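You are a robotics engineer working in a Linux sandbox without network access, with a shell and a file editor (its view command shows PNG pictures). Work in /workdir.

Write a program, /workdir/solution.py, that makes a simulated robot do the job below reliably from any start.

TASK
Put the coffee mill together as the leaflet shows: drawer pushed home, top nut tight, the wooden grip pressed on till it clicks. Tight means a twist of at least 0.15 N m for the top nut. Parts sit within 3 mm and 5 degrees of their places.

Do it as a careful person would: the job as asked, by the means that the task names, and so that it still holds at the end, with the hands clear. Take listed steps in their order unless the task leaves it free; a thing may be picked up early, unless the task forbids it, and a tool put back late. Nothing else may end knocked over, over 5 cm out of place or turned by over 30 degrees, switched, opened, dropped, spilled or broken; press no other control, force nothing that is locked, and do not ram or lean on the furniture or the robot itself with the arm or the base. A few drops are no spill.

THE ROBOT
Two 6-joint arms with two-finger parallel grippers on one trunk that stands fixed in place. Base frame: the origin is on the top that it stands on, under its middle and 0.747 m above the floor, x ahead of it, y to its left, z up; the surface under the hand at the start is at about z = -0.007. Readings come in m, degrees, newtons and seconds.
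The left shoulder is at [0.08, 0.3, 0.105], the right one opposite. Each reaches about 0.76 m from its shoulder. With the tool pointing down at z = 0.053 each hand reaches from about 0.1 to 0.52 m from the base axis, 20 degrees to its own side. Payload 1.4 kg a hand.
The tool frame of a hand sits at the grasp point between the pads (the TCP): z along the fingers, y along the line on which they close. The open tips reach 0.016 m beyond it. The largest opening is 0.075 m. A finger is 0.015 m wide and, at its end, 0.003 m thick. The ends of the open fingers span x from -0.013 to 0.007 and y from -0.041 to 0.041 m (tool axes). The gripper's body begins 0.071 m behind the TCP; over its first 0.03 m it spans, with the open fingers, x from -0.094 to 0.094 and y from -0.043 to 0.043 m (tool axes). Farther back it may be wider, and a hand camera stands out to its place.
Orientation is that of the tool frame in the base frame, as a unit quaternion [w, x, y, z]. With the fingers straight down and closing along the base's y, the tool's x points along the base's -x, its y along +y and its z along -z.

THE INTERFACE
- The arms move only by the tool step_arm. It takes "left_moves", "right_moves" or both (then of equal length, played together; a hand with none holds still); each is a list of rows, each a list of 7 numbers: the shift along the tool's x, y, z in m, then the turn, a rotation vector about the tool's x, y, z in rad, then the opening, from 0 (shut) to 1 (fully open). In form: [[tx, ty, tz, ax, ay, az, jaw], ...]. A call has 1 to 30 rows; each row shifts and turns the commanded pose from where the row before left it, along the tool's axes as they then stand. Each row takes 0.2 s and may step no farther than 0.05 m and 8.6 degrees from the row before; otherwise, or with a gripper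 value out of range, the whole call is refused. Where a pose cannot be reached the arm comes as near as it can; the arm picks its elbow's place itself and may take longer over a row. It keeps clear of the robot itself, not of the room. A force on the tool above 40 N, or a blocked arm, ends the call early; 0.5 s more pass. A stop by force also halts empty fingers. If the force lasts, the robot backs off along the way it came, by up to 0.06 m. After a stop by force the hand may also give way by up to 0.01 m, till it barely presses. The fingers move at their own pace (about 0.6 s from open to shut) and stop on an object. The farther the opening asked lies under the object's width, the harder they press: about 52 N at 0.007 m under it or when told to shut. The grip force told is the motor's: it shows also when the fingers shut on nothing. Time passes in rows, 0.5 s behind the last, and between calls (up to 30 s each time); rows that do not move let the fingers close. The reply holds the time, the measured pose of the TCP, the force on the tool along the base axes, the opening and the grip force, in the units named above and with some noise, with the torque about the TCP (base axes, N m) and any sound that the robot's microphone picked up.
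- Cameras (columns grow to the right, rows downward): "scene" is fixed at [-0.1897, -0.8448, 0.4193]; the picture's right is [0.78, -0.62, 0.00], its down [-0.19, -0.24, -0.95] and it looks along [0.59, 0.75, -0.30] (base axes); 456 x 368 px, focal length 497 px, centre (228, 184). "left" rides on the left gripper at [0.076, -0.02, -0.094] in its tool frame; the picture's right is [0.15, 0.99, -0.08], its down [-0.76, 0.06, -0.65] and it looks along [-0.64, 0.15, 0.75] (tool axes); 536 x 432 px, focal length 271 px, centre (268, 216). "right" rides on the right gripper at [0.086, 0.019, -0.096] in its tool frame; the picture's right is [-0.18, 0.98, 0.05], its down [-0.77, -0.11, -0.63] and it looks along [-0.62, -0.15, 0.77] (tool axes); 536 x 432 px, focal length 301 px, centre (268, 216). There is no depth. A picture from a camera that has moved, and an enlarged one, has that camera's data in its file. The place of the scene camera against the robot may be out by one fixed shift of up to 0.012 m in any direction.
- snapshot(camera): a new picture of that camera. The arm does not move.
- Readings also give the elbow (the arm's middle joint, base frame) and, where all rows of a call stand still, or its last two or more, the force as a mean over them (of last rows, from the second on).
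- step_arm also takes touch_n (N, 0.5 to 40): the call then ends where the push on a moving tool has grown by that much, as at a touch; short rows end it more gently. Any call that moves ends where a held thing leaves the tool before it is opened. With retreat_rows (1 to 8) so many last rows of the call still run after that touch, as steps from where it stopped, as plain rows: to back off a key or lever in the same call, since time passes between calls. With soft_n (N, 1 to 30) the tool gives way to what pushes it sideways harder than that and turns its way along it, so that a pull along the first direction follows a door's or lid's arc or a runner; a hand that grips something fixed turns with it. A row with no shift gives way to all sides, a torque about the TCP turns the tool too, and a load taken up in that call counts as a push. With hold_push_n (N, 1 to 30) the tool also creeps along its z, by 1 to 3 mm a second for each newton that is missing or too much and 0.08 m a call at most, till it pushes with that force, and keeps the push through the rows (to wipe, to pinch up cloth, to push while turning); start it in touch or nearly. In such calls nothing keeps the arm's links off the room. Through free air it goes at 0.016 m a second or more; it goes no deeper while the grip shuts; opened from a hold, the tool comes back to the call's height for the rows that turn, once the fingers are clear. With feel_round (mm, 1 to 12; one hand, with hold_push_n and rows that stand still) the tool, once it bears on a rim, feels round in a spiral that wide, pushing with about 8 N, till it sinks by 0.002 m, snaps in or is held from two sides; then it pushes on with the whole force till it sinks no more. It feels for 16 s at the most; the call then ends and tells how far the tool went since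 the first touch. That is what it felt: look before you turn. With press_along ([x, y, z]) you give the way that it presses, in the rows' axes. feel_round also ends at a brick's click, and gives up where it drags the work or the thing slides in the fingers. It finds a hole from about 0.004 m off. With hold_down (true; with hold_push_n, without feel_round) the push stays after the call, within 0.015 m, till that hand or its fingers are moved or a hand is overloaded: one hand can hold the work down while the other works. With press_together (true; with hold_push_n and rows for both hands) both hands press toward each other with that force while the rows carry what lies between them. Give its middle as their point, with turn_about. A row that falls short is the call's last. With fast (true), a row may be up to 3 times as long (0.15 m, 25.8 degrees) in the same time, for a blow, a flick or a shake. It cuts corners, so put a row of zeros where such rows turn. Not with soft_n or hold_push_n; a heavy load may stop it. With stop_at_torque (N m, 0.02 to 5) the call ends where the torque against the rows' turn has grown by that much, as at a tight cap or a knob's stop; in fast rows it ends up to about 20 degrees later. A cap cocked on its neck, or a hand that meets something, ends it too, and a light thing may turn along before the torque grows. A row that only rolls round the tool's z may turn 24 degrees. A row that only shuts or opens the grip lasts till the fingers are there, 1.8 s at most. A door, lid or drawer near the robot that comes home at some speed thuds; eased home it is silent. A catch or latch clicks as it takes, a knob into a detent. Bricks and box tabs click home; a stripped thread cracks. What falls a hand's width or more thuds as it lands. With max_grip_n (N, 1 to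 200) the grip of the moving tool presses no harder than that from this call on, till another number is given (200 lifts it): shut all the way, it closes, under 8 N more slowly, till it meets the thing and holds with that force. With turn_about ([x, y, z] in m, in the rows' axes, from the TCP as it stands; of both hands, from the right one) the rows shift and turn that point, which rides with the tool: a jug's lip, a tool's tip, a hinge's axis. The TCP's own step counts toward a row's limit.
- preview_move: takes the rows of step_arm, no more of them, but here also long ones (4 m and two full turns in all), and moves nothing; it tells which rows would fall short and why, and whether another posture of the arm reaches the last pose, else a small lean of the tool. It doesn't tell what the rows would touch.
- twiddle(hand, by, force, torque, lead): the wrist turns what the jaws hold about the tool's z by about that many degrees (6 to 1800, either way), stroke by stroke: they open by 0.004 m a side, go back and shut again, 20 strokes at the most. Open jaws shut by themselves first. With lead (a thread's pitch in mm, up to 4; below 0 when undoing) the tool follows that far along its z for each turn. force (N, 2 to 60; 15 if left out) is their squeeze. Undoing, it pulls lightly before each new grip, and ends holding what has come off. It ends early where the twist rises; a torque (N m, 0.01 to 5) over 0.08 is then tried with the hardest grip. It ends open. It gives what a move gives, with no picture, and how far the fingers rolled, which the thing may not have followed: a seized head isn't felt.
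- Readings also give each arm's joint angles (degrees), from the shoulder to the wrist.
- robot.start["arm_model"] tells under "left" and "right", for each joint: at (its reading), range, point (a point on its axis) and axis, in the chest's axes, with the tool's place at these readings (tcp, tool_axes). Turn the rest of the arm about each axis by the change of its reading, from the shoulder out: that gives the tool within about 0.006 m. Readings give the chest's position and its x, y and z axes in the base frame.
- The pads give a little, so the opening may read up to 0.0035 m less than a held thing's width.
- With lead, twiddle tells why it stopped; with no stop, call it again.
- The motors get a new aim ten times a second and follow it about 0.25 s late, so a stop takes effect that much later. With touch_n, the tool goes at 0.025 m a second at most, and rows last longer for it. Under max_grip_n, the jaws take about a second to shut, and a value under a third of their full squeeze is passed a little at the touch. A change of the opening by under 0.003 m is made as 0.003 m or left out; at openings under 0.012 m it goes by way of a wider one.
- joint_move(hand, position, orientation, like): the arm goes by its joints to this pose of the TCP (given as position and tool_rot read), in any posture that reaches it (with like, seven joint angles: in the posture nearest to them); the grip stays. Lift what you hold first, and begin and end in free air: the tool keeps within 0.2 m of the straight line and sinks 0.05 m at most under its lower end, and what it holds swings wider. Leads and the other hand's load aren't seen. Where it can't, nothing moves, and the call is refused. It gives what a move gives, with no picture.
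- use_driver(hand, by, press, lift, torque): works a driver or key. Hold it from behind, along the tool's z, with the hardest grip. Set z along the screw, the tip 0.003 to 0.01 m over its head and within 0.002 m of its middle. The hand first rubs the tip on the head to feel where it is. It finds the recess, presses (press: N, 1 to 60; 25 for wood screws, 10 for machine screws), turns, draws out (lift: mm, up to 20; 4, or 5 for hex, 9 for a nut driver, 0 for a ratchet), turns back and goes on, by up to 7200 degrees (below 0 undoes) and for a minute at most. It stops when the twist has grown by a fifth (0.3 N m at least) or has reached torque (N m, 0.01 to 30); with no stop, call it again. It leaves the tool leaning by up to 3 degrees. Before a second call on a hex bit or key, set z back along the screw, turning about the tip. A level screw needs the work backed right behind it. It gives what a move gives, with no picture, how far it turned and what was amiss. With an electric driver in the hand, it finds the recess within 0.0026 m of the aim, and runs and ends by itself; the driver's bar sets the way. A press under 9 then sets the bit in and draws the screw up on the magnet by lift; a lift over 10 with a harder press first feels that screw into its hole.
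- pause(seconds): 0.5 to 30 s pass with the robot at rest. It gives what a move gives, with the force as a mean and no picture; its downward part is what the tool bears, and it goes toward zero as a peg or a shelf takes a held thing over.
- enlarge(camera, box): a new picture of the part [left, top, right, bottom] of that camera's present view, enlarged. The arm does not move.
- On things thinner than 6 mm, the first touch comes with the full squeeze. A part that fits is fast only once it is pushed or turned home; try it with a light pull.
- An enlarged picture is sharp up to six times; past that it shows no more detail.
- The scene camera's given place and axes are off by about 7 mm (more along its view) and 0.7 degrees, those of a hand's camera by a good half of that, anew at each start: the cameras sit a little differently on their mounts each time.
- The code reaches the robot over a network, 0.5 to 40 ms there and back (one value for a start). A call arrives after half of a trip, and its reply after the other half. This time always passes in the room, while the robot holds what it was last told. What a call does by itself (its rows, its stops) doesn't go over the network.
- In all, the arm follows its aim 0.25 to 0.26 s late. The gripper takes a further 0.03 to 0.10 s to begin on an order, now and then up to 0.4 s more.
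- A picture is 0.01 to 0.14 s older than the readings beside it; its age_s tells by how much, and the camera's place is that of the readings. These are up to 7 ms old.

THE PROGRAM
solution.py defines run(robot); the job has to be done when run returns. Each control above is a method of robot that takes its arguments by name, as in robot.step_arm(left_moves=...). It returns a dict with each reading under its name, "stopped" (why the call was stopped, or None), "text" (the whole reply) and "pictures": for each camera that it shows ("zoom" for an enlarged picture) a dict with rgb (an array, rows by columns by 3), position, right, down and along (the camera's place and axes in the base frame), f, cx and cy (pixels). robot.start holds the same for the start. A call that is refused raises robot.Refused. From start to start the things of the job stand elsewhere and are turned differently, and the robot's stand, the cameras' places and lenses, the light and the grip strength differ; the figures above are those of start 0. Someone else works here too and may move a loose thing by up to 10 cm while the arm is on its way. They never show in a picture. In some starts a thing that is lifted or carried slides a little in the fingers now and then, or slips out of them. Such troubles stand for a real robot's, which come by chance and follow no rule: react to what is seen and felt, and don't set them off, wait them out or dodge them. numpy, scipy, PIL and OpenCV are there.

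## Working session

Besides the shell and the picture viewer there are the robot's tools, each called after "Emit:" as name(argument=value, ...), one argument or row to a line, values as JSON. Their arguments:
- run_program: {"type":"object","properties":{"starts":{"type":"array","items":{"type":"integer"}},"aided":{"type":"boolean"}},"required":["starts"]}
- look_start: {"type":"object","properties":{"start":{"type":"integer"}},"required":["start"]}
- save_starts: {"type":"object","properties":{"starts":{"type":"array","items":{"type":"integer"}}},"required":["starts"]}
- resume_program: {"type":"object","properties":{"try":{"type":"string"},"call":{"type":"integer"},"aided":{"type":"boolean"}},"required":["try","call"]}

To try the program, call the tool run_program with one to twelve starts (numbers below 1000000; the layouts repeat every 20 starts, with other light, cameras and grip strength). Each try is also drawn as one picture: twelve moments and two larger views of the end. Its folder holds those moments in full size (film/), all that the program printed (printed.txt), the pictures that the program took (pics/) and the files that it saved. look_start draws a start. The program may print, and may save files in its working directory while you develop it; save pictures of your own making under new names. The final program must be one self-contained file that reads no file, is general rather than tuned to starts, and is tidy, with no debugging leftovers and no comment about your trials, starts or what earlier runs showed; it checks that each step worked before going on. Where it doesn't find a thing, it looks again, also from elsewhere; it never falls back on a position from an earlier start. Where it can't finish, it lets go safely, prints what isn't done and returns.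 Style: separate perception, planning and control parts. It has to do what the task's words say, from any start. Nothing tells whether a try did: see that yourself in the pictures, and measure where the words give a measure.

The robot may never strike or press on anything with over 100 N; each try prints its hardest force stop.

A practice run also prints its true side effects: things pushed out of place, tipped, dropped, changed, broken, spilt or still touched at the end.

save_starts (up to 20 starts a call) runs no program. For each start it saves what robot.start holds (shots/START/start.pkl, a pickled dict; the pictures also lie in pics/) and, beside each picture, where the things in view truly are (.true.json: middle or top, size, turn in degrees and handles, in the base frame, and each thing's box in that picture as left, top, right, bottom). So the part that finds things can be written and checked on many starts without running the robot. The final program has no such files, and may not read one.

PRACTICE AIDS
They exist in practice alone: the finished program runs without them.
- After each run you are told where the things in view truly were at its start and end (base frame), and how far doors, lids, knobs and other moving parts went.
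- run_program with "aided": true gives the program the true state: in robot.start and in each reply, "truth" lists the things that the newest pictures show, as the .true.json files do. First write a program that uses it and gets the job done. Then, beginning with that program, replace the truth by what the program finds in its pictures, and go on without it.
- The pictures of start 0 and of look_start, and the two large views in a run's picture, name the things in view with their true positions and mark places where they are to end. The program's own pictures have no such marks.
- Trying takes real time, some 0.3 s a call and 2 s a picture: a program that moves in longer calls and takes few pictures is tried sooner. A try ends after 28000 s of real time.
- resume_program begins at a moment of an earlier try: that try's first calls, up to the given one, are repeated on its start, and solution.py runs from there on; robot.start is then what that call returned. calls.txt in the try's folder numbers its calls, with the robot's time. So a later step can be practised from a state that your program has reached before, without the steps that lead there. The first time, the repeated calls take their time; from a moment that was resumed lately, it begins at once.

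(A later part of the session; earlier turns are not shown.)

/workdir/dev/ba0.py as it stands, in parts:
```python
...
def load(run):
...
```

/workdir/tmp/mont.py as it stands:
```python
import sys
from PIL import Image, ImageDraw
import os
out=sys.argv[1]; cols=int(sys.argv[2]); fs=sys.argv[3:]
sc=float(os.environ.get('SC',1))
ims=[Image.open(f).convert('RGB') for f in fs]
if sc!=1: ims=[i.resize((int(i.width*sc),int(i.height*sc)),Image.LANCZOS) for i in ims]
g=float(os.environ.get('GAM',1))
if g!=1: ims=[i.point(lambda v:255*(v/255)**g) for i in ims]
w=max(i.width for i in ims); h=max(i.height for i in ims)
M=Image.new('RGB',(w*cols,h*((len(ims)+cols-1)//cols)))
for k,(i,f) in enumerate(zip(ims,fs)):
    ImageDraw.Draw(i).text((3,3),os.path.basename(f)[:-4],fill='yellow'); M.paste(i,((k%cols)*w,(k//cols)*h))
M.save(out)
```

```bash
cd /workdir && cat src/48_grasps.py
```

```text
# ---------------------------------------------------------------------------
# Planning: grasps and places
# ---------------------------------------------------------------------------

PAD = np.array([0, 0, 9 * MM])  # the middle of the fingertips' pads, in the tool frame
PITCHES, BOTH_WAYS = np.arange(-30, 36, 5) * DEG, np.array([0, np.pi])
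SEATED = {  # how high (mm) each part rests once it is put on; the nut and the grip have farther to go from there
    "shaft": 59, "ring": 89.8, "hopper": 89.6, "lid": 145, "collar": 167, "crank": 178, "nut": 195.4, "grip": 186.7}
WEIGHTS = {"mill": 6.0, "drawer": 0.5, "shaft": 1.0, "ring": 1.0, "hopper": 1.5, "lid": 1.0, "crank": 0.6}  # N
SEAT_TOP, SHAFT_LENGTH, CRANK_RADIUS = 103, 140, 80.2  # mm
POST_RADIUS = 66 * MM  # how near to the shaft the fingers come that keep the crank from turning
STROKE = np.linspace(52, -52, 14) * DEG  # the hand's turn on the nut
DRAWER_HOME, DRAWER_GRASP, DRAWER_LENGTH = np.array([0, -53, 12]), np.array([0, 10, 18]), 96.8  # mm
OVER_SHAFT = SEATED["shaft"] + SHAFT_LENGTH + 10
GIRTHS = {  # how far down (mm) to take a round part, and how wide it is there
    "ring": ((0, 0, 14), 41.2), "lid": ((0, 0, 12), 22.8), "collar": ((0, 0, 2), 28), "nut": ((0, 0, 5), 23.4),
    "grip": ((0, 0, 14), 26)}
WAISTS = {  # the same for a part that has tipped over
    "grip": ((0, 0, 22), 26), "shaft": ((0, 0, 80), 9.6), "nut": ((0, 0, 11), 23.4), "collar": ((0, 0, 7), 28),
    "ring": ((0, 0, 20), 41.2)}
HOPPER_RIM, HOPPER_NECK = (41.7, 48, 2), (32, 13, 3.4)  # mm: the wall's radius, how far to reach, and its thickness

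# The narrow places on a part's way down: a height on the part, and the point (mm) of another part that it has to pass.
SHAFT_TIP = "shaft", (0, 0, SHAFT_LENGTH)
GATES = {
    "shaft": (0, "mill", (0, 0, 68)), "ring": (0, "mill", (0, 0, SEAT_TOP)), "hopper": (39, *SHAFT_TIP),
    "lid": (3, *SHAFT_TIP), "collar": (0, *SHAFT_TIP), "crank": (0, *SHAFT_TIP), "nut": (0, *SHAFT_TIP),
    "grip": (0, "crank", (CRANK_RADIUS, 0, 27.5))}


def pinch(point, yaw, pitch):
    """Tool poses whose pads are over a point and whose tips reach down to it.

    The camera side faces `yaw`, and a positive pitch lowers it.
    """
    below_pad = np.maximum(6.5 * np.sin(pitch), -10 * np.sin(pitch)) * MM + 7 * MM * np.cos(pitch)
    return lifted(shift(point) @ turn(2, yaw) @ turn(1, pitch) @ turn(0, np.pi), below_pad) @ shift(-PAD)


@dataclass
class Grasps:
    """Ways to take a part: tool poses in the part's frame, and what each one costs."""
    tools: np.ndarray
    costs: np.ndarray
    width: float


def pinches(body, point, width, yaws=ALL_ROUND, pitches=PITCHES, best=10 * DEG):
    yaw, pitch = (a.ravel() for a in np.meshgrid(yaws, pitches))
    return Grasps(pinch(np.array(point) * MM * body.scale, yaw, pitch), np.abs(pitch - best) / (30 * DEG),
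                  width * MM * body.scale)


def pinches_from_above(body, point, width, yaws, best):
    """Grasps with the pads on a point of a body, whichever way up it lies; the yaws are those against the table."""
    level = pinches(body, (0, 0, 0), width, yaws, best=best)
    level.tools[:, :3, 3] += np.maximum(body.point(point) - apply(level.tools, PAD), [-np.inf, -np.inf, 0.5 * MM])
    return replace(level, tools=inverse(body.pose) @ level.tools)


def pinches_of_wall(body, radius, height, width, pitches, flip=0.0):
    """Grasps all round a thin wall; with a flip of half a turn, from its lower end."""
    some = pinches(body, (0, radius, height * np.cos(flip)), width, BOTH_WAYS, pitches, best=35 * DEG)
    tools = turn(2, ALL_ROUND)[:, None] @ turn(0, flip) @ some.tools
    return Grasps(tools.reshape(-1, 4, 4), np.tile(some.costs, len(ALL_ROUND)), some.width)


def grasps_for(name, body):
    if name in WAISTS and lean(body.pose) > 40 * DEG:
        yaws = heading(body.pose[:3, 2]) + BOTH_WAYS if lying(body) else ALL_ROUND
        return pinches_from_above(body, *WAISTS[name], yaws, -25 * DEG)
    if name == "mill":
        return pinches(body, (0, 0, 92), 58.6, ALL_ROUND[np.abs(np.cos(ALL_ROUND)) > 0.4], best=0)
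    if name == "drawer":
        return pinches(body, DRAWER_GRASP, 56.8, [-np.pi / 2], np.arange(20, 46, 5) * DEG, best=35 * DEG)
    if name == "shaft":
        return pinches(body, (0, 0, 92), 9.6, pitches=np.arange(-30, 61, 10) * DEG, best=30 * DEG)
    if name == "hopper":
        return pinches_of_wall(body, *HOPPER_RIM, np.arange(30, 61, 5) * DEG)
    if name == "crank":
        return pinches(body, (0, 0, 2), 18.8, np.array([-30, 30, 150, 210]) * DEG, best=20 * DEG)
    return pinches(body, *GIRTHS[name], best=20 * DEG)


def spare_grasps(name, body):
    """More ways to take a part, which will do for moving it on the table."""
    pitches, along = np.arange(-50, 51, 5) * DEG, heading(body.pose[:3, 2])
    if name == "drawer":
        return [pinches(body, (0, y, 14), 56.8, BOTH_WAYS + np.pi / 2, pitches) for y in (12, 45, 80)] + [
            pinches(body, (0, 94.4, 14), 4.7, BOTH_WAYS)]
    if name == "crank":
        return [pinches(body, (45, 0, 1.5), 11, BOTH_WAYS, pitches),
                pinches(body, (CRANK_RADIUS, 0, 11), 5.8, ALL_ROUND[np.abs(np.sin(ALL_ROUND)) > 0.6], pitches)]
    if name == "hopper":
        pitches = np.arange(-60, 61, 10) * DEG
        return [pinches_of_wall(body, *HOPPER_RIM, pitches), pinches_of_wall(body, *HOPPER_NECK, pitches, np.pi)]
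    if name == "shaft" and lying(body):
        return [pinches_from_above(body, (0, 0, z), 9.6, along + BOTH_WAYS, 0) for z in (60, 105)]
    if name == "grip" and lying(body):
        return [pinches_from_above(body, *WAISTS[name], along + np.array([-25, 25, 155, 205]) * DEG, 0)]
    if name in ROLLING and lying(body):
        height = body.shape.high[2] / MM
        return [pinches_from_above(body, (0, 0, height / 2), height, along + np.pi / 2 + BOTH_WAYS, 0)]
    return [pinches(body, *GIRTHS[name], np.arange(0, 360, 7.5) * DEG, pitches)] if name in GIRTHS else []


def opening_for(width):
    return min(width + 18 * MM, FULL_GAP)


def hover(body, tool):
    """The shift from a grasp to where the fingers are well clear of the part, and a part on the mill has come off."""
    pad, axis, heights = apply(tool, PAD), body.pose[:3, 2], body.skin()[:, 2]
    if body.shape is SHAPES["hopper"] and lying(body):
        return np.multiply.outer(np.sign((pad - body.middle()) @ axis), 30 * MM * axis)
    free_at = (SEAT_TOP + 14 if body.shape is SHAPES["shaft"] else OVER_SHAFT) * MM
    off = free_at - body.pose[2, 3] if heights.min() > 0.05 else 0
    return np.multiply.outer(np.maximum(heights.max() + 24 * MM - pad[..., 2], max(off, 30 * MM)), UP)


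def way_to(tool, away):
    """The straight way to a tool pose, from some shift away."""
    return np.stack([shift(away) @ tool, tool], -3)


def stacked(mill, heights, yaws=ALL_ROUND):
    """Poses on the mill's axis: for each yaw, one at each of the heights (mm)."""
    return mill.pose @ turn(2, yaws)[:, None] @ lifted(np.eye(4), np.array(heights) * MM * mill.scale)


def drawer_pose(mill, out, up=0.0):
    """The drawer's pose when it is pulled out and raised by so much (mm)."""
    out, up = np.broadcast_arrays(out, up)
    return mill.pose @ shift((DRAWER_HOME + np.stack([0 * out, -out, up], -1)) * MM * mill.scale)


def drawer_out(mill, pose):
    """How far (mm) a drawer at this pose is pulled out."""
    return DRAWER_HOME[1] - (inverse(mill.pose) @ pose)[1, 3] / (MM * mill.scale)


def place_for(name, parts, yaw):
    """The pose in which a part rests on the mill, turned by a yaw against it."""
    if name == "drawer":
        return drawer_pose(parts["mill"], np.clip(drawer_out(parts["mill"], parts[name].pose), 0, 85))
    pose = stacked(parts["mill"], [SEATED[name]], np.array([yaw]))[0, 0]
    if name == "grip":
        pose[:2, 3] = parts["crank"].point((CRANK_RADIUS, 0, 8))[:2]
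    return pose


def seats_for(name, parts):
    """The poses, on the mill or in the holder, that a part may have dropped into from where it was last seen."""
    body, seats = parts[name], []
    if name in (*SEATED, "drawer"):
        seats.append(place_for(name, parts, yaw_on(parts["mill"], body.pose)))
    if name == "shaft":
        seats.append(lifted(parts["holder"].pose, SHAFT_IN_HOLDER))
    return [seat for seat in seats if norm((seat - body.pose)[:2, 3]) < 0.03]


def gate_for(name, parts, yaw):
    """The pose in which a part comes to the narrow place that it has to pass."""
    mouth, target, point = GATES[name]
    pose = parts["mill"].pose @ turn(2, yaw)
    pose[:3, 3] = parts[target].point(point)
    return pose @ shift([0, 0, -mouth * MM * parts[name].scale])


def misplacement(name, parts):
    """How far a part is beside its place and above it, and how far it leans."""
    pose = inverse(place_for(name, parts, 0)) @ parts[name].pose
    return norm(pose[:2, 3]), pose[2, 3], lean(pose)


def in_place(name, parts):
    """Whether a part rests where it should. The crank droops, and the nut may rock, till the nut is down."""
    beside, above, tilt = misplacement(name, parts)
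    if name == "drawer":
        return bool(beside < 5 * MM and above < 4 * MM and tilt < 17 * DEG)
    loose = name in ("crank", "nut")
    lowest, highest = -(10 if name == "nut" else 3) * MM, (2.3 + loose) * MM
    return bool(beside < 4 * MM and lowest < above < highest and tilt < (5 + 4 * loose) * DEG)


def lane_tools(mill, up):
    """The hand behind the drawer, when that is right out and when it is home."""
    return drawer_pose(mill, [112, 0], up) @ pinch(DRAWER_GRASP * MM, -np.pi / 2, 35 * DEG)


def ways_for(name, parts):
    """The ways by which a part can come to its place on the mill."""
    mill = parts["mill"]
    if name == "drawer":
        return drawer_pose(mill, [[112, 112, 28]], [45, 1.5, 1.5])
    if name == "shaft":
        return stacked(mill, [SEAT_TOP + 14, SEATED[name]], np.arange(6) * 60 * DEG)
    if name == "ring":
        ways = np.repeat(stacked(mill, [OVER_SHAFT + 8, 170, 140, 110, SEATED[name]], np.array([0, np.pi])), 2, 0)
        for way, base in zip(ways, itertools.cycle(ARM_BASES.values())):
            tilt = from_twist(np.r_[0, 0, 0, 25 * DEG * unit(np.cross(mill.pose[:3, 3] - base[:3, 3], UP))])
            for pose in way[:2]:
                middle = apply(pose, [0, 0, 7 * MM])
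                pose[:] = about(middle, tilt) @ pose
        return ways
    if name == "crank":
        yaws = wrap(yaw_on(mill, parts["shaft"].pose) + np.arange(6) * 60 * DEG)
        return stacked(mill, [OVER_SHAFT, SEATED[name]], yaws)
    if name == "grip":
        yaw = yaw_on(mill, parts["crank"].pose)
        pin = mill.at(mill.pose @ turn(2, yaw) @ shift([CRANK_RADIUS * MM * mill.scale, 0, 0]))
        return stacked(pin, [SEATED["crank"] + 37, SEATED[name]])
    return stacked(mill, [OVER_SHAFT, SEATED[name]])


def pushers():
    """Tool poses, in the drawer's frame, in which nearly shut fingertips touch its knob."""
    yaw, pitch = (a.ravel() for a in np.meshgrid(np.array([-20, 0, 20]) * DEG, np.array([42, 47, 52]) * DEG))
    tools = (shift(np.array([0, -17.4, 10]) * MM) @ turn(2, yaw - np.pi / 2) @ turn(1, pitch) @ turn(0, np.pi)
             @ shift([3 * MM, 0, -TIP]))
    return Grasps(tools, (np.abs(yaw) + np.abs(pitch - 47 * DEG)) / (15 * DEG), 6 * MM)


def nut_tools(nut, yaws, pitch):
    return pinch(nut.point((0, 0, 5)), np.asarray(yaws), np.full(np.shape(yaws), pitch))


def post_tools(mill, azimuth):
    """Shut fingers that point at the shaft: first outside the crank's circle, then in its way."""
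    points = mill.point((0, 0, 172)) + np.outer([0.11, POST_RADIUS], apply(turn(2, azimuth), [mill.scale, 0, 0]))
    return pinch(points, azimuth - 5 * DEG, 75 * DEG)


def clamps(crank):
    """Level tool poses, in the crank's frame, in which the open fingers lie over the grip and under the crank's end."""
    yaw, roll = (a.ravel() for a in np.meshgrid(ALL_ROUND, [np.pi / 2, -np.pi / 2]))
    middle = np.array([CRANK_RADIUS, 0, 21.7]) * MM * crank.scale
    return Grasps(shift(middle) @ turn(2, yaw) @ turn(1, np.pi / 2) @ turn(2, roll) @ shift(-PAD), 0 * yaw, FULL_GAP)


@dataclass
class Transfer:
    """Which arm takes a part, how, and through which poses the part comes to its place."""
    arm: object
    grasp: np.ndarray
    width: float
    stations: np.ndarray
    cost: float


@dataclass
class NutWork:
    """Which arm turns the nut, from where, and how the other one holds the crank back."""
    arm: object
    way: np.ndarray
    yaw: float
    pitch: float
    cost: float
    post: np.ndarray = None
    azimuth: float = 0.0

    def tools(self, nut, turns):
        """The tool poses on the nut, for some turns of the hand from the middle of its stroke."""
        return nut_tools(nut, self.yaw + turns, self.pitch)
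```

```bash
cd /workdir && P=runs/073_start178/pics; ls $P | grep -v json | awk -F_ '$1>=100 && $1<=185' | tr '\n' ' '; echo; grep -c . runs/073_start178/calls.txt; for f in $(ls $P/*.json | head -150 | tail -100); do python3 - "$f" <<'E'
import sys,json
d=json.load(open(sys.argv[1])); print(sys.argv[1].split('/')[-1][:-5], d.get('t'), end=' | ')
E
done 2>/dev/null | cut -c1-1500; cat $P/181_zoom.json
```

```text
104_zoom.png 105_zoom.png 108_zoom.png 109_zoom.png 116_zoom.png 117_zoom.png 119_zoom.png 120_zoom.png 124_zoom.png 125_zoom.png 126_left.png 127_right.png 130_zoom.png 131_zoom.png 137_zoom.png 138_zoom.png 140_zoom.png 141_zoom.png 148_zoom.png 149_zoom.png 152_zoom.png 153_zoom.png 156_zoom.png 157_zoom.png 158_left.png 159_right.png 161_zoom.png 162_zoom.png 168_zoom.png 169_zoom.png 171_zoom.png 172_zoom.png 175_zoom.png 176_zoom.png 181_zoom.png 182_zoom.png 
1255
091_zoom None | 092_zoom None | 093_left None | 094_right None | 097_zoom None | 098_zoom None | 1000_zoom None | 1001_zoom None | 1014_zoom None | 1015_zoom None | 1030_zoom None | 1031_zoom None | 1041_zoom None | 1042_zoom None | 104_zoom None | 1059_zoom None | 105_zoom None | 1060_zoom None | 1064_zoom None | 1068_zoom None | 1069_zoom None | 1073_left None | 1075_left None | 1077_left None | 1081_right None | 1083_right None | 1085_right None | 1089_zoom None | 108_zoom None | 1090_zoom None | 1094_zoom None | 1095_zoom None | 1096_left None | 1097_right None | 109_zoom None | 1100_zoom None | 1101_zoom None | 1107_zoom None | 1108_zoom None | 1110_zoom None | 1111_zoom None | 1117_zoom None | 1118_zoom None | 1122_left None | 1124_left None | 1126_left None | 1128_left None | 1130_left None | 1133_left None | 1135_left None | 1137_left None | 1140_left None | 1142_left None | 1144_left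 None | 1146_left None | 1148_left None | 1150_left None | 1152_left None | 1154_left None | 1156_left None | 1158_left None | 1160_left None | 1162_left None | 1164_left None | 1166_left None | 1169_right None | 116_zoom None | 1171_right None | 1173_right None | 1175_right None | 1177_right None | 1179_right None | 117_zoom None | 1181_right None | 1183_right None | 1186_right None | 1189_right None | 1191_right None | 1193_right None | 1195_right None | 1197_right None | 1199_right None | 119_zoom None | 1201_right None | 1203_right None | 1205_right None | 1207_right None | 1209_right
{"position": [0.0583, -0.1335, 0.076], "right": [-0.3349, 0.9374, 0.0953], "down": [0.2765, 0.0012, 0.9611], "along": [0.9007, 0.3483, -0.2596], "f": 593.1, "cx": 237.7, "cy": 308.1, "age_s": 0.037}
```

```bash
cd /workdir && P=runs/073_start178/pics; ls $P | grep -v json | awk -F_ '$1>=238 && $1<=300' | tr '\n' ' '; SC=0.5 python3 tmp/mont.py tmp/m.png 5 $(for n in 197 198 205 206 210 211 222 225 226 235 236 238; do echo $P/${n}_zoom.png; done) $(ls $P/*.png | awk -F/ '{split($NF,a,"_"); if (a[1]>238 && a[1]<=262) print}')
```

```text
238_zoom.png 244_left.png 247_left.png 249_left.png 253_right.png 255_right.png 257_right.png 262_zoom.png 263_zoom.png 265_zoom.png 266_zoom.png 269_zoom.png 270_zoom.png 271_left.png 272_right.png 276_zoom.png 277_zoom.png 282_zoom.png 283_zoom.png 285_zoom.png 286_zoom.png 289_zoom.png 290_zoom.png 292_zoom.png 293_zoom.png 299_zoom.png 300_zoom.png 
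```

View /workdir/tmp/m.png

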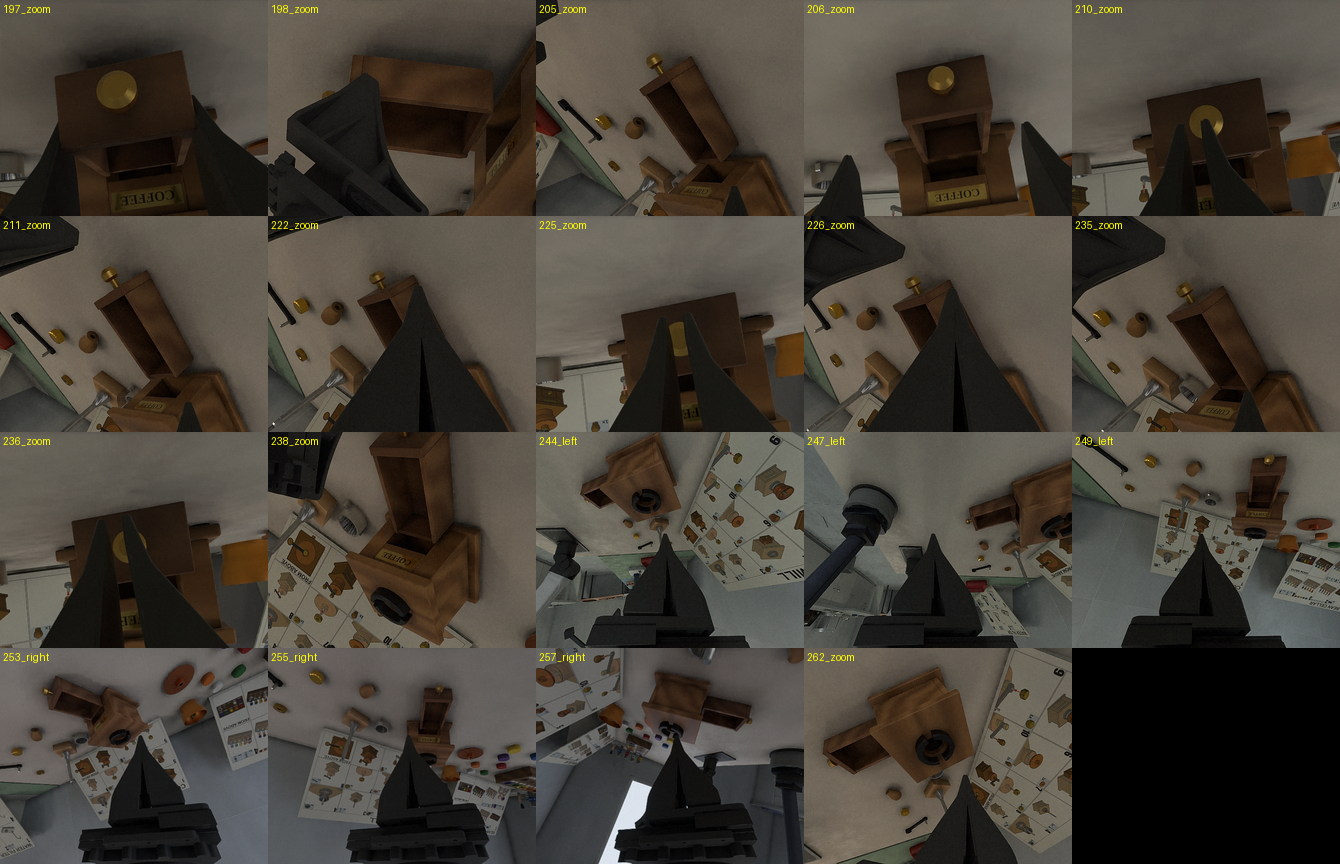

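```bash
cd /workdir && P=runs/073_start178/pics; SC=0.62 python3 tmp/mont.py tmp/m.png 4 $(for n in 171 172 175 176 181 182 191 192 194 195 197 198; do echo $P/${n}_zoom.png; done); cat src/32_fit.py
```

```text
# ---------------------------------------------------------------------------
# Perception: fitting shape models to the edges in pictures
# ---------------------------------------------------------------------------

def spread(across, up, tip, yaw):
    """Standard deviations of a pose, from mm and degrees."""
    return np.array([across * MM, across * MM, up * MM, tip * DEG, tip * DEG, yaw * DEG])


def sample(image, pixels):
    """The image's values at (rows, columns, 2) pixel positions; zero outside it."""
    return cv2.remap(image, pixels.astype(np.float32), None, cv2.INTER_LINEAR)


def gradients(view):
    """The picture's gradient tensor (xx, xy, yy) over brightness and colour, in units of its grain."""
    if "gradients" not in view.cache:
        red, green, blue = np.log(view.rgb.astype(np.float32) + 25).transpose(2, 0, 1)
        tensor = 0
        for channel, blur, floor in (((red + green + blue) / 3, 0.8, 0.0045), (red - blue, 1.1, 0.003),
                                     (green - (red + blue) / 2, 1.1, 0.002)):
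            smooth = cv2.GaussianBlur(channel, (0, 0), blur)
            dx, dy = (cv2.Scharr(smooth, cv2.CV_32F, k, 1 - k, scale=1 / 32) for k in (1, 0))
            grain = max(1.3 * float(np.percentile(np.hypot(dx, dy)[::3, ::3], 30)), floor)
            tensor = tensor + np.dstack([dx * dx, dx * dy, dy * dy]) / grain ** 2
        view.cache["gradients"] = tensor
    return view.cache["gradients"]


def edge_strength(view, pixels, normals):
    """How clearly the picture changes across, and not along, an edge."""
    xx, xy, yy = sample(gradients(view), pixels).transpose(2, 0, 1)
    nx, ny = normals.T[:, :, None].astype(np.float32)
    across = np.maximum(xx * nx * nx + 2 * xy * nx * ny + yy * ny * ny, 0)
    return np.maximum(np.sqrt(across) - 1.5 * np.sqrt(np.maximum(xx + yy - across, 0)) - 1, 0)


@dataclass
class Outline:
    """The visible edge samples of one body in one picture."""
    rows: np.ndarray
    points: np.ndarray
    pixels: np.ndarray
    normals: np.ndarray
    slopes: np.ndarray  # pixels along the normal per metre that the point moves
    weights: np.ndarray


def outline(body, view, blockers=(), limit=400):
    edges = body.shape.edges
    sight = apply(inverse(body.pose), view.pose[:3, 3]) / body.scale - edges[:, :3]
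    first, second = (np.einsum("ij,ij->i", edges[:, k:k + 3], sight) > 0 for k in (6, 9))
    rows = np.flatnonzero((first != second) | (first & second & (edges[:, 12] > 0)))
    edges, rim = edges[rows], (first != second)[rows]
    outward = unit(edges[:, 6:9] + edges[:, 9:12])
    sideways = unit(np.cross(edges[:, 3:6], sight[rows]))
    outward[rim] = (sideways * np.sign((sideways * outward).sum(1, keepdims=True)))[rim]
    points = apply(body.pose, (edges[:, :3] + edges[:, 13:] * outward) * body.scale)
    pixels, depth = view.project(points)
    keep = np.flatnonzero(view.contains(pixels, 3) & (depth > 0.02))
    keep = keep[::1 + len(keep) // (2 * limit)]
    for blocker in (body, *(b for b in blockers if b is not body)):
        probes = points[keep] + 0.3 * MM * outward[keep] @ body.pose[:3, :3].T
        keep = keep[~blocker.hides(probes, view.pose[:3, 3])]
    points, pixels = points[keep], pixels[keep]
    ahead, _ = view.project(points + 1e-4 * edges[keep, 3:6] @ body.pose[:3, :3].T)
    normals = unit(ahead - pixels)[:, ::-1] * [1, -1]
    local = np.c_[normals * view.f, -((pixels - view.centre) * normals).sum(1)] / depth[keep, None]
    weights = np.where(rim, 1.0, np.where(edges[:, 13] > 0, 0.15, 0.7))[keep]
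    return Outline(rows[keep], points, pixels, normals, local @ view.pose[:3, :3].T, weights)


@dataclass(eq=False)
class Freedom:
    """Bodies or views that may move together, about a pivot, within a spread (base axes)."""
    members: list
    spread: np.ndarray
    pivot: np.ndarray = None

    def __post_init__(self):
        self.pivot = np.array(self.members[0].pose[:3, 3] if self.pivot is None else self.pivot)

    def move(self, twist):
        motion = about(self.pivot, from_twist(twist))
        self.pivot = self.pivot + twist[:3]
        for member in self.members:
            member.pose = motion @ member.pose


def camera_freedoms(views):
    return [Freedom([view], spread(1.2, 1.2, 0.2, 0.2)) for view in views]


class Fit:
    """Moves bodies and cameras within their freedoms till the models' edges lie on the pictures'."""

    def __init__(self, bodies, views, freedoms, blockers=(), scale_spread=0.0):
        self.bodies, self.views, self.freedoms = bodies, views, freedoms
        self.blockers = [blocker for blocker in blockers if blocker not in bodies]
        self.spread = np.concatenate([f.spread for f in freedoms] + [[scale_spread]])
        self.state = np.zeros(len(self.spread))  # in units of the spread
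        self.random = np.random.default_rng(0)

    def poses(self):
        return [(member, member.pose) for freedom in self.freedoms for member in freedom.members]

    def run(self, search=True):
        if search:
            self.measure(None)
            self.move(self.search())
        for tolerances in ((4, 3, 2, 2), (1.5, 1, 1, 1)):
            self.measure(3 * tolerances[0])
            self.move(self.settle(tolerances))
        return self

    def measure(self, reach):
        """Reads the edge strength along each sample's normal, and how each freedom moves the sample."""
        self.outlines, slopes = [], []
        for view in self.views:
            for body in self.bodies:
                line = outline(body, view, self.bodies + self.blockers + view.gripper() + view.others)
                columns = [np.c_[line.slopes, np.cross(line.points - f.pivot, line.slopes)]
                           * ((body in f.members) - (view in f.members)) for f in self.freedoms]
                growth = (line.slopes * (line.points - body.pose[:3, 3])).sum(1, keepdims=True)
                if len(line.points):
                    self.outlines.append((body, view, line))
                    slopes.append(np.hstack(columns + [growth]) * self.spread)
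        if not slopes:
            raise Trouble("the thing looked for isn't in view")
        self.slopes = np.vstack(slopes)
        self.weights = np.concatenate([line.weights for _, _, line in self.outlines])
        per_metre = np.concatenate([norm(line.slopes, axis=1) for _, _, line in self.outlines])
        self.blur = np.hypot(0.6, 0.17 * MM * per_metre)  # pixels by which a right match may be off
        wanted = 2.7 * np.percentile(norm(self.slopes, axis=1), 90) if reach is None else reach * self.blur.max()
        self.reach = int(np.clip(wanted, 4, 110))
        steps = np.arange(-self.reach, self.reach + 1)[:, None]
        self.strength = np.vstack([edge_strength(view, line.pixels[:, None] + steps * line.normals[:, None],
                                                 line.normals) for _, view, line in self.outlines])

    def search(self):
        """A particle search over all freedoms, from coarse to fine."""
        pick = np.sort(self.random.permutation(len(self.slopes))[:450])
        slopes, strength = self.slopes[pick].astype(np.float32), self.strength[pick]
        merit = strength / (strength + 3) * self.weights[pick, None].astype(np.float32)
        blur = self.blur[pick]
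        values, axes = np.linalg.eigh((slopes / blur[:, None]).T @ (slopes / blur[:, None]) / len(pick))
        particles = self.random.normal(size=(900, len(self.state))) * self.random.uniform(0.2, 1.3, (900, 1))
        start = (np.arange(len(pick)) * merit.shape[1]).astype(np.int32)
        for width in np.geomspace(max(0.45 * np.sqrt(values.sum()), 1.5), 1.2, 9):
            field_ = np.zeros_like(merit)
            sizes = np.round(width * blur).astype(int)
            for size in np.unique(sizes):
                wide = ndimage.maximum_filter1d(merit[sizes == size], size + 1, axis=1)
                field_[sizes == size] = ndimage.uniform_filter1d(wide, 2 * size + 1, axis=1)
            field_[:, [0, -1]] = field_.mean(1, keepdims=True)
            at = np.clip(particles.astype(np.float32) @ slopes.T + (self.reach + 0.5), 0, 2 * self.reach)
            score = 160 * field_.ravel()[at.astype(np.int32) + start].mean(1) - 0.5 * (particles ** 2).sum(1)
            best = particles[np.argsort(-score)[:40]]
            jitter = np.minimum(0.35, 0.45 * width / np.sqrt(np.maximum(values, 1e-9)))
            noise = self.random.normal(size=(560, len(jitter))) * self.random.uniform(0.2, 1, (560, 1)) * jitter
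            particles = np.vstack([best, best[(40 * self.random.random(560) ** 2).astype(int)] + noise @ axes.T])
            particles -= particles @ axes[:, values < 1e-3] @ axes[:, values < 1e-3].T
        return best[0]

    def settle(self, tolerances):
        """Robust least squares on the nearest clear edge of each sample."""
        left, here, right = self.strength[:, :-2], self.strength[:, 1:-1], self.strength[:, 2:]
        merit = np.where((here > left) & (here >= right), here / (here + 3), 0)
        offsets = np.arange(1 - self.reach, self.reach) + np.clip(
            0.5 * (right - left) / np.maximum(2 * here - left - right, 1e-6), -0.5, 0.5)
        rows, step = np.arange(len(merit)), np.zeros(len(self.state))
        for tolerance in tolerances:
            miss = (offsets - (self.slopes @ step)[:, None]) / (tolerance * self.blur[:, None])
            likely = merit / (1 + 0.5 * miss ** 2) ** 2
            best = likely.argmax(1)
            weight = 0.5 * self.weights * likely[rows, best] / (tolerance * self.blur) ** 2
            step = np.linalg.solve(self.slopes.T * weight @ self.slopes + np.eye(len(step)),
                                   self.slopes.T @ (weight * offsets[rows, best]) - self.state)
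        self.misses = offsets[rows, best] - self.slopes @ step
        self.hits = np.minimum(2 * merit[rows, best], 1) * (np.abs(self.misses) < 1.6 * self.blur)
        return step

    def move(self, step):
        self.state += step
        change = step * self.spread
        for k, freedom in enumerate(self.freedoms):
            freedom.move(change[6 * k:6 * k + 6])
        for body in self.bodies:
            body.scale *= 1 + change[-1]

    def tally(self, body=None, where=None):
        """How many of a body's edge samples are confirmed, and how many are in view; `where` picks by x, y, z (mm)."""
        chosen = np.concatenate([np.full(len(line.rows), body in (None, owner))
                                 & (where is None or where(*(owner.shape.edges[line.rows, :3] / MM).T))
                                 for owner, _, line in self.outlines])
        return (self.hits * self.weights)[chosen].sum(), self.weights[chosen].sum()

    def support(self, body=None, where=None):
        """The share of a body's visible edges that the pictures confirm."""
        confirmed, visible = self.tally(body, where)
        return confirmed / (visible + 4)


def restore(poses):
    for thing, pose in poses:
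        thing.pose = pose


def best_fit(bodies, views, freedoms, blockers, least, yaws=(), where=None, drops=(0,)):
    """Fits ever more loosely till the bodies are well confirmed; None, with nothing moved, if the first one never is.

    It is the first freedom that is loosened and, for several bodies, the second. With `yaws`, the first is also
    tried turned by each of them, and the edges picked by `where` decide; with `drops`, it is tried so much lower.
    """
    best, best_score, best_poses = None, -np.inf, []
    for slacks in [(1, 1), (2.5, 1), (6, 1)] + [(1, 5)] * (len(bodies) > 1):
        turns = yaws if len(yaws) and max(slacks) < 5 else [0]
        for yaw, drop in itertools.product(turns, drops if 1 < slacks[0] < 5 else [0]):
            own = [replace(freedom, spread=freedom.spread * slack)
                   for freedom, slack in zip(freedoms, itertools.chain(slacks, itertools.repeat(1)))]
            fit = Fit(bodies, views, own, blockers)
            own[0].move(np.r_[0, 0, -drop, yaw * bodies[0].pose[:3, 2]])
            fit.run()
            score = fit.support() + fit.support(bodies[0]) + 2 * fit.support(bodies[0], where) - 0.03 * max(slacks)
            if score > best_score:
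                best, best_score, best_poses = fit, score, fit.poses()
            restore(fit.before)
        if best.support(bodies[0]) > least + 0.2 and best.support() > 0.5:
            break
    dbg_fit(best)  #DBG
    if best.support(bodies[0]) < least:
        return None
    restore(best_poses)
    return best
```

View /workdir/tmp/m.png

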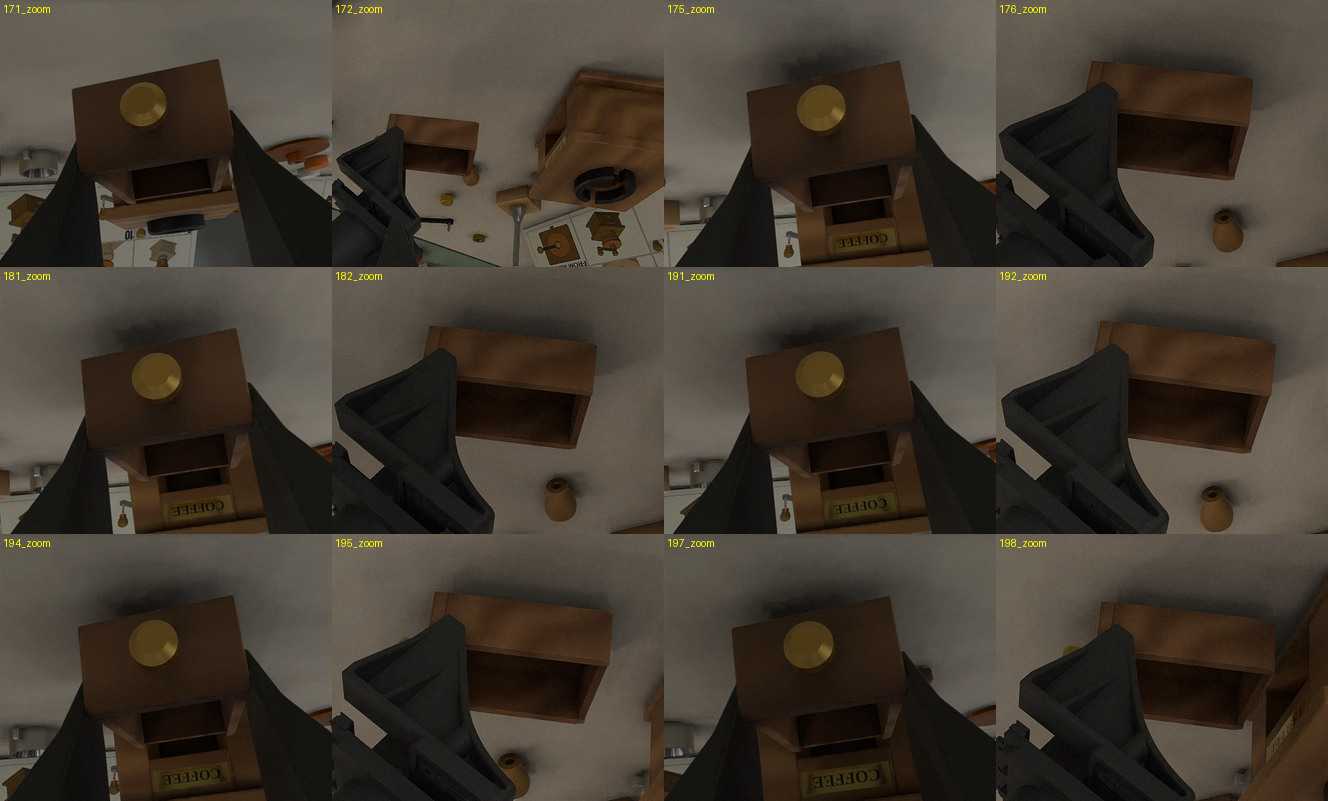

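```bash
cd /workdir && P=runs/073_start178/pics; SC=0.5 python3 tmp/mont.py tmp/m.png 5 $(for n in 130 131 137 138 140 141 148 149 152 153 156 157; do echo $P/${n}_zoom.png; done) $P/158_left.png $P/159_right.png $(for n in 161 162 168 169 171 172; do echo $P/${n}_zoom.png; done); cat src/60_control.py
```

```text
# ---------------------------------------------------------------------------
# Control: moving soft, sticky joints
#
# A joint only moves once its aim is a dead band ahead of it, so every aim is
# led by that much in the sense in which the joint has to go. Slow aims make a
# joint stick and jump; small corrections are therefore given as short pulses.
# ---------------------------------------------------------------------------

DEAD_BAND = np.array([0.45, 0.4, 0.45, 0.6, 0.85, 0.6]) * DEG
DEAD_BAND_PER_LOAD = np.array([0, 0.09, 0.1, 0.5, 0.5, 0]) * DEG  # per N m of gravity torque
DROOP = np.array([0, -0.02, 0.05, 0.1, 0.55, 0]) * DEG  # per N m of gravity torque
STIFFNESS = np.array([80.0, 80.0, 80.0, 15.0, 15.0, 15.0])  # N m per radian
ROW_SHIFT, ROW_TURN, ROWS_PER_CALL = 0.048, 8.3 * DEG, 30
PULSE_SCATTER = np.array([0.14, 0.18, 0.22, 0.12, 0.1, 0.1]) * DEG
SHOULDER = np.eye(6)[1]
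FULL_SQUEEZE = 200  # N, more than the fingers have
STAND = shift([0, 0, 2 * MM]) @ turn(1, -1.1 * DEG)  # the base frame against the table, till that is measured


def read_pose(side, reply):
    pose = shift(reply[f"{side}_position"])
    pose[:3, :3] = Rotation.from_quat(np.roll(reply[f"{side}_tool_rot"], -1)).as_matrix()
    return pose


def read_joints(side, reply):
    """The joint readings, refined by the tool's pose, which is told more finely."""
    sense = -SIDES[side]
    told = (np.delete(reply[f"{side}_joint angles"], 2) - [0, 0, 0, 0, 90, 0]) * [sense, 1, 1, 1, sense, sense] * DEG
    tool = tool_pose(told)
    weights = np.repeat([9, 0.8], 3)
    miss = pose_error(tool, inverse(ARM_BASES[side]) @ read_pose(side, reply), tool[:3, 3]) * weights
    slopes = jacobian(told, tool[:3, 3]) * weights[:, None]
    return told + np.linalg.solve(slopes.T @ slopes + np.eye(6), slopes.T @ miss)


def told_camera_pose(picture):
    pose = shift(picture["position"])
    axes = np.column_stack([picture[key] for key in ("right", "down", "along")])
    pose[:3, :3] = Rotation.from_matrix(axes).as_matrix()
    return pose


def paced(start, end, speed):
    """Joint angles, one set per row, that ease from start to end at a share of the top speed."""
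    poses = tool_pose(np.linspace(start, end, 9))
    steps = np.array([to_twist(step) for step in inverse(poses[:-1]) @ poses[1:]])
    rows = 8 * max(norm(steps[:, :3], axis=1).max() / ROW_SHIFT, norm(steps[:, 3:], axis=1).max() / ROW_TURN)
    share = np.linspace(0, 1, int(1.5 * rows / speed) + 3)[1:, None]
    return start + (end - start) * share ** 2 * (3 - 2 * share)


class Arm:
    """What the program knows of one arm: where it is and what it was last told."""

    def __init__(self, side, start):
        self.side = side
        mount = inverse(read_pose(side, start)) @ told_camera_pose(start["pictures"][side])
        self.calibration = Calibration(side, STAND @ ARM_BASES[side], mount)
        self.read = self.aim = read_joints(side, start)
        self.rounding = np.eye(4)  # from the aim to the pose that the rows add up to
        self.anchored = False  # whether the aim is exactly known
        self.play = np.zeros(6)  # on which side of its backlash each joint rests
        self.sense = np.zeros(6)  # on which side of its dead band each aim lies
        self.friction = np.ones(6)  # this arm's dead bands against the usual ones
        self.boost = np.full((2, 6), 0.6 * DEG)  # what a pulse needs beyond the dead band, down and up
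        self.weight, self.force = 0.0, np.zeros(3)  # what the tool has to carry, and to push with
        self.gap = self.opening = start[f"{side}_grip_width"]
        self.load, self.hold = None, np.eye(4)  # the held body and its pose in the tool frame
        self.girth = 0.0  # the fingers' gap when they took it
        self.way = []  # the tool poses by which it has come in from free air

    @property
    def q(self):
        return self.calibration.joints(self.read, self.play)

    @property
    def tool(self):
        return self.pose_at(self.q)

    @property
    def shoulder(self):
        return self.calibration.base[:3, 3]

    @property
    def jaw(self):
        return float(np.clip(self.opening / FULL_GAP, 0, 1))

    def pose_at(self, q):
        return self.calibration.base @ tool_pose(q)

    def joints_at(self, pose):
        return joints_for(inverse(self.calibration.base) @ pose)

    def slopes(self, point):
        """How each joint moves a point that rides on the tool, and turns the tool."""
        base = self.calibration.base
        return np.kron(np.eye(2), base[:3, :3]) @ jacobian(self.q, apply(inverse(base), point))

    def load_torques(self, q):
        return (self.force + self.weight * UP) @ jacobian(q, apply(tool_pose(q), PAD))[:3]

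    def dead_band(self, q):
        return self.friction * (DEAD_BAND + DEAD_BAND_PER_LOAD * np.abs(gravity_torques(q) - self.load_torques(q)))

    def aim_for(self, q, sense):
        read = q - self.calibration.errors[:6]
        read += q - self.calibration.joints(read, np.where(sense, sense, self.play))
        return read + sense * self.dead_band(q) - DROOP * gravity_torques(q) + self.load_torques(q) / STIFFNESS

    def aims_along(self, path):
        """The aims that lead the joints along a path."""
        aims, self.sense = [], np.zeros(6)
        for before, q in itertools.pairwise([self.q, *path]):
            self.sense = np.clip(self.sense + (q - before) / (0.15 * DEG), -1, 1)
            aims.append(self.aim_for(q, self.sense))
        return aims

    def rows(self, aims):
        """Rows within the joints' ranges and to a tenth of a millimetre, whose rounding errors don't add up."""
        margin = (0.5 if self.anchored else 2.5) * DEG
        aims = np.clip(aims, JOINT_MIN + margin, JOINT_MAX - margin)
        rows, told = [], tool_pose(self.aim) @ self.rounding
        for goal in tool_pose(aims):
            twist = to_twist(inverse(told) @ goal)
            for pose in between(told, goal, 1 + int(max(norm(twist[:3]) / ROW_SHIFT, norm(twist[3:]) / ROW_TURN))):
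                rows.append([*to_twist(inverse(told) @ pose).round(4).tolist(), self.jaw])
                told = told @ from_twist(rows[-1])
        self.aim, self.rounding = aims[-1], inverse(goal) @ told
        return rows

    def update(self, reply):
        read = read_joints(self.side, reply)
        change = (read - self.read) * (np.abs(read - self.read) > 0.08 * DEG)
        self.play = np.where(np.abs(change) > 2 * DEG, self.sense, np.clip(self.play + change / BACKLASH, -1, 1))
        self.read, self.gap = read, reply[f"{self.side}_grip_width"]
        if self.load is not None:
            self.load.pose = self.tool @ self.hold

    def has_slipped(self):
        """Whether the fingers have lost their load, and shut on nothing or on something thinner, like the shaft."""
        return self.load is not None and self.gap < 0.55 * self.girth

    def unload(self):
        self.load, self.hold, self.girth, self.weight = None, np.eye(4), 0.0, 0.0

    def learn(self):
        """After a move through free air, corrects the dead bands by where the joints came to rest."""
        band, lag = self.dead_band(self.q), self.aim - self.aim_for(self.q, self.sense)
        dbg("learn", self.side[0], lag / DEG, self.sense, self.friction * 10, "w %.1f" % np.linalg.lstsq((jacobian(self.q, apply(tool_pose(self.q), PAD))[2] / STIFFNESS * (abs(self.sense) == 1))[:, None], lag, rcond=None)[0][0], level=4)  #DBG
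        surprise = np.clip(self.sense * lag / band, -0.5, 0.5) * (np.abs(self.sense) == 1)
        self.friction = np.clip(self.friction * (1 + 0.1 * surprise), 0.6, 1.7)


class Rig:
    """The robot's two arms and hand cameras."""

    def __init__(self, robot):
        self.robot = robot
        self.arms = [Arm(side, robot.start) for side in SIDES]
        self.reply = robot.start
        self.clicks = 0  # how many the microphone has picked up

    def send(self, aims, **options):
        """Plays one list of joint aims per arm; all motions come down to this."""
        rows = {arm: arm.rows(some) for arm, some in aims.items()}
        count = max(map(len, rows.values()))
        for arm, some in rows.items():
            some += [[0.0] * 6 + [arm.jaw]] * (count - len(some))
        for first in range(0, count, ROWS_PER_CALL):
            moves = {f"{arm.side}_moves": some[first:first + ROWS_PER_CALL] for arm, some in rows.items()}
            self.reply = self.robot.step_arm(**moves, **options)
            self.clicks += len(re.findall(r"heard:.*(snap|click)", self.reply["text"]))
            stopped = self.reply["stopped"] or "short by" in self.reply["text"] and "stopped short"
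            if stopped:
                break
        for arm in self.arms:
            arm.update(self.reply)
        if stopped:
            for arm in self.arms:
                arm.aim, arm.anchored = arm.read if self.reply["stopped"] else arm.aim_for(arm.q, np.zeros(6)), False
            raise (Slip if "held thing" in stopped else Trouble)(f"an arm was {stopped}")
        if any(arm.has_slipped() for arm in self.arms):
            raise Slip("a part has slipped out of the fingers")

    def anchor(self, arm):
        """Sends an arm in free air to where it is, so that its aim is known: at the start, and after a stop."""
        pose = ARM_BASES[arm.side] @ tool_pose(arm.read)
        quaternion = np.roll(Rotation.from_matrix(pose[:3, :3]).as_quat(), 1)
        with contextlib.suppress(self.robot.Refused):
            self.reply = self.robot.joint_move(
                hand=arm.side, position=pose[:3, 3].tolist(), orientation=quaternion.tolist(),
                like=list(self.reply[f"{arm.side}_joint angles"]))
            arm.aim, arm.rounding, arm.anchored = arm.read, np.eye(4), True
            arm.update(self.reply)
        dbg("anchor", arm.side, arm.anchored)  #DBG

    def drive(self, paths, **options):
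        if not all(np.all((path > JOINT_MIN - 3 * DEG) & (path < JOINT_MAX + 3 * DEG)) for path in paths.values()):
            raise Trouble("a pose is out of reach")
        self.send({arm: arm.aims_along(path) for arm, path in paths.items()}, **options)
        dbg_state(self, paths)  #DBG

    def travel(self, routes, speed=0.9):
        """Takes one arm or both through free air, by way of some joint waypoints."""
        self.drive({arm: np.vstack([paced(a, b, speed) for a, b in itertools.pairwise([arm.q, *route])])
                    for arm, route in routes.items()})
        for arm, route in routes.items():
            arm.learn() if arm.anchored else self.anchor(arm)
            if norm(arm.tool[:3, 3] - arm.pose_at(route[-1])[:3, 3]) > 0.03:
                raise Trouble(f"the {arm.side} arm didn't get where it was sent")

    def slide(self, arm, pose, step=6 * MM):
        """Moves the tool straight to a pose, by so much a row; what it holds turns about its own origin."""
        twist = to_twist(inverse(arm.tool) @ pose)
        count = 1 + int(max(norm(twist[:3]), 0.08 * norm(twist[3:])) / step)
        self.drive({arm: arm.joints_at(between(arm.tool @ arm.hold, pose @ arm.hold, count) @ inverse(arm.hold))})

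    def swivel(self, arm, point, angle):
        """Turns the tool about the vertical through a point; returns the pose that it was sent to."""
        poses = about(point, turn(2, np.linspace(0, angle, 3 + int(abs(angle) / (7 * DEG)))[1:])) @ arm.tool
        self.drive({arm: arm.joints_at(poses)})
        return poses[-1]

    def withdraw(self, arm):
        """Backs the tool out alongside the way by which it came in."""
        while len(arm.way) > 1:
            (outer, inner), arm.way = arm.way[-2:], arm.way[:-1]
            leg = unit(outer[:3, 3] - inner[:3, 3])
            left = (outer - arm.tool)[:3, 3] @ leg
            askew = to_twist(inverse(inner) @ arm.tool)
            goal = outer @ from_twist(askew * 25 * DEG / max(norm(askew[3:]), 25 * DEG))
            goal[:3, 3] = arm.tool[:3, 3] + left * leg
            if left > 0:
                self.slide(arm, goal, 9 * MM)

    def pulse(self, arm, nudge):
        """Kicks some joints on by a little, and learns how hard a kick each one needs."""
        before, arm.sense = arm.q, np.sign(nudge)
        side = (nudge > 0).astype(int), np.arange(6)
        peak = arm.aim_for(before + nudge, arm.sense) + arm.sense * arm.boost[side] + 0.3 * nudge
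        self.send({arm: [peak, arm.aim_for(before + nudge, np.zeros(6))]})
        short = (before + nudge - arm.q) * arm.sense
        dbg("pulse", nudge / DEG * 10, (arm.q - before) / DEG * 10, arm.boost[side] / DEG * 10, level=4)  #DBG
        gain = np.where(short > 0.7 * np.abs(nudge), 0.22 * DEG, np.clip(0.5 * short, -0.25 * DEG, 0.15 * DEG))
        arm.boost[side] = np.clip(arm.boost[side] + gain, -0.2 * DEG, 1.5 * DEG)

    def trim(self, arm, pose, point, tolerance, tries=12, on_arc=False):
        """Nudges as few joints as will do, till a point on the tool and its turn are within tolerance.

        With `on_arc`, the arc on which the shoulder swings that point counts as the vertical.
        """
        rider = apply(inverse(pose), point)
        for count in range(tries):
            here = apply(arm.tool, rider)
            slopes, measure = arm.slopes(here), np.eye(6)
            if on_arc:
                measure[:2, 2] = -slopes[:2, 1] / slopes[2, 1]
            miss = measure @ pose_error(arm.tool, pose, here) / tolerance
            slopes = measure @ slopes / tolerance[:, None]
            dbg("trim", count, miss * tolerance / [MM, MM, MM, DEG, DEG, DEG], level=2)  #DBG
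            if np.abs(miss).max() < 1:
                return True
            choices = []
            for chosen in list(itertools.product((0, 1), repeat=6))[1:]:
                nudge = np.linalg.lstsq(slopes * chosen, miss, rcond=1e-6)[0] * chosen
                choices.append((norm(miss - slopes @ nudge) ** 2 + norm(slopes * chosen * PULSE_SCATTER) ** 2, nudge))
            nudge = min(choices, key=lambda choice: choice[0])[1]
            if np.abs(nudge).max() > 1.5 * DEG:
                self.drive({arm: np.linspace(arm.q, arm.q + nudge, 3)[1:]})
            else:
                self.pulse(arm, nudge)
        return False

    def relax(self, *arms):
        """Takes the aims back to where the arms are, so that they push on nothing."""
        for arm in arms:
            arm.force = np.zeros(3)
        self.drive({arm: np.array([arm.q] * 2) for arm in arms})

    def set_gap(self, arm, opening, squeeze=FULL_SQUEEZE):
        arm.opening = opening
        self.drive({arm: np.array([arm.q] * (3 if opening else 6))}, max_grip_n=squeeze)

    def twist(self, arm):
        """The torque that works against a clockwise turn about the vertical, with the joints' friction."""
        return self.reply[f"{arm.side}_wrist_torque"][2]

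    def view(self, arm, picture=None):
        return View(picture or self.robot.start["pictures"][arm.side], arm.calibration, arm.read, arm.play, arm.gap)

    def sees(self, arm, points):
        whole = self.view(arm)
        pixels, depth = whole.project(np.array([points]))
        return np.mean((sample(whole.open_area(), pixels) == 255) & (depth > 0) & (depth < 0.5)) > 0.4

    def look(self, arm, points=None):
        """A picture from a hand's camera; with points, an enlarged one of just those."""
        if points is None:
            return self.view(arm, self.robot.snapshot(camera=arm.side)["pictures"][arm.side])
        whole = self.view(arm)
        pixels = np.clip(whole.project(points)[0], 0, whole.size)
        half = whole.size * np.clip((np.ptp(pixels, axis=0) / whole.size).max() * 1.1 + 0.06, 1 / 6, 1) / 2
        middle = np.clip((pixels.min(0) + pixels.max(0)) / 2, half, whole.size - half)
        box = np.r_[middle - half, middle + half].round().astype(int).tolist()
        return self.view(arm, self.robot.enlarge(camera=arm.side, box=box)["pictures"]["zoom"])
```

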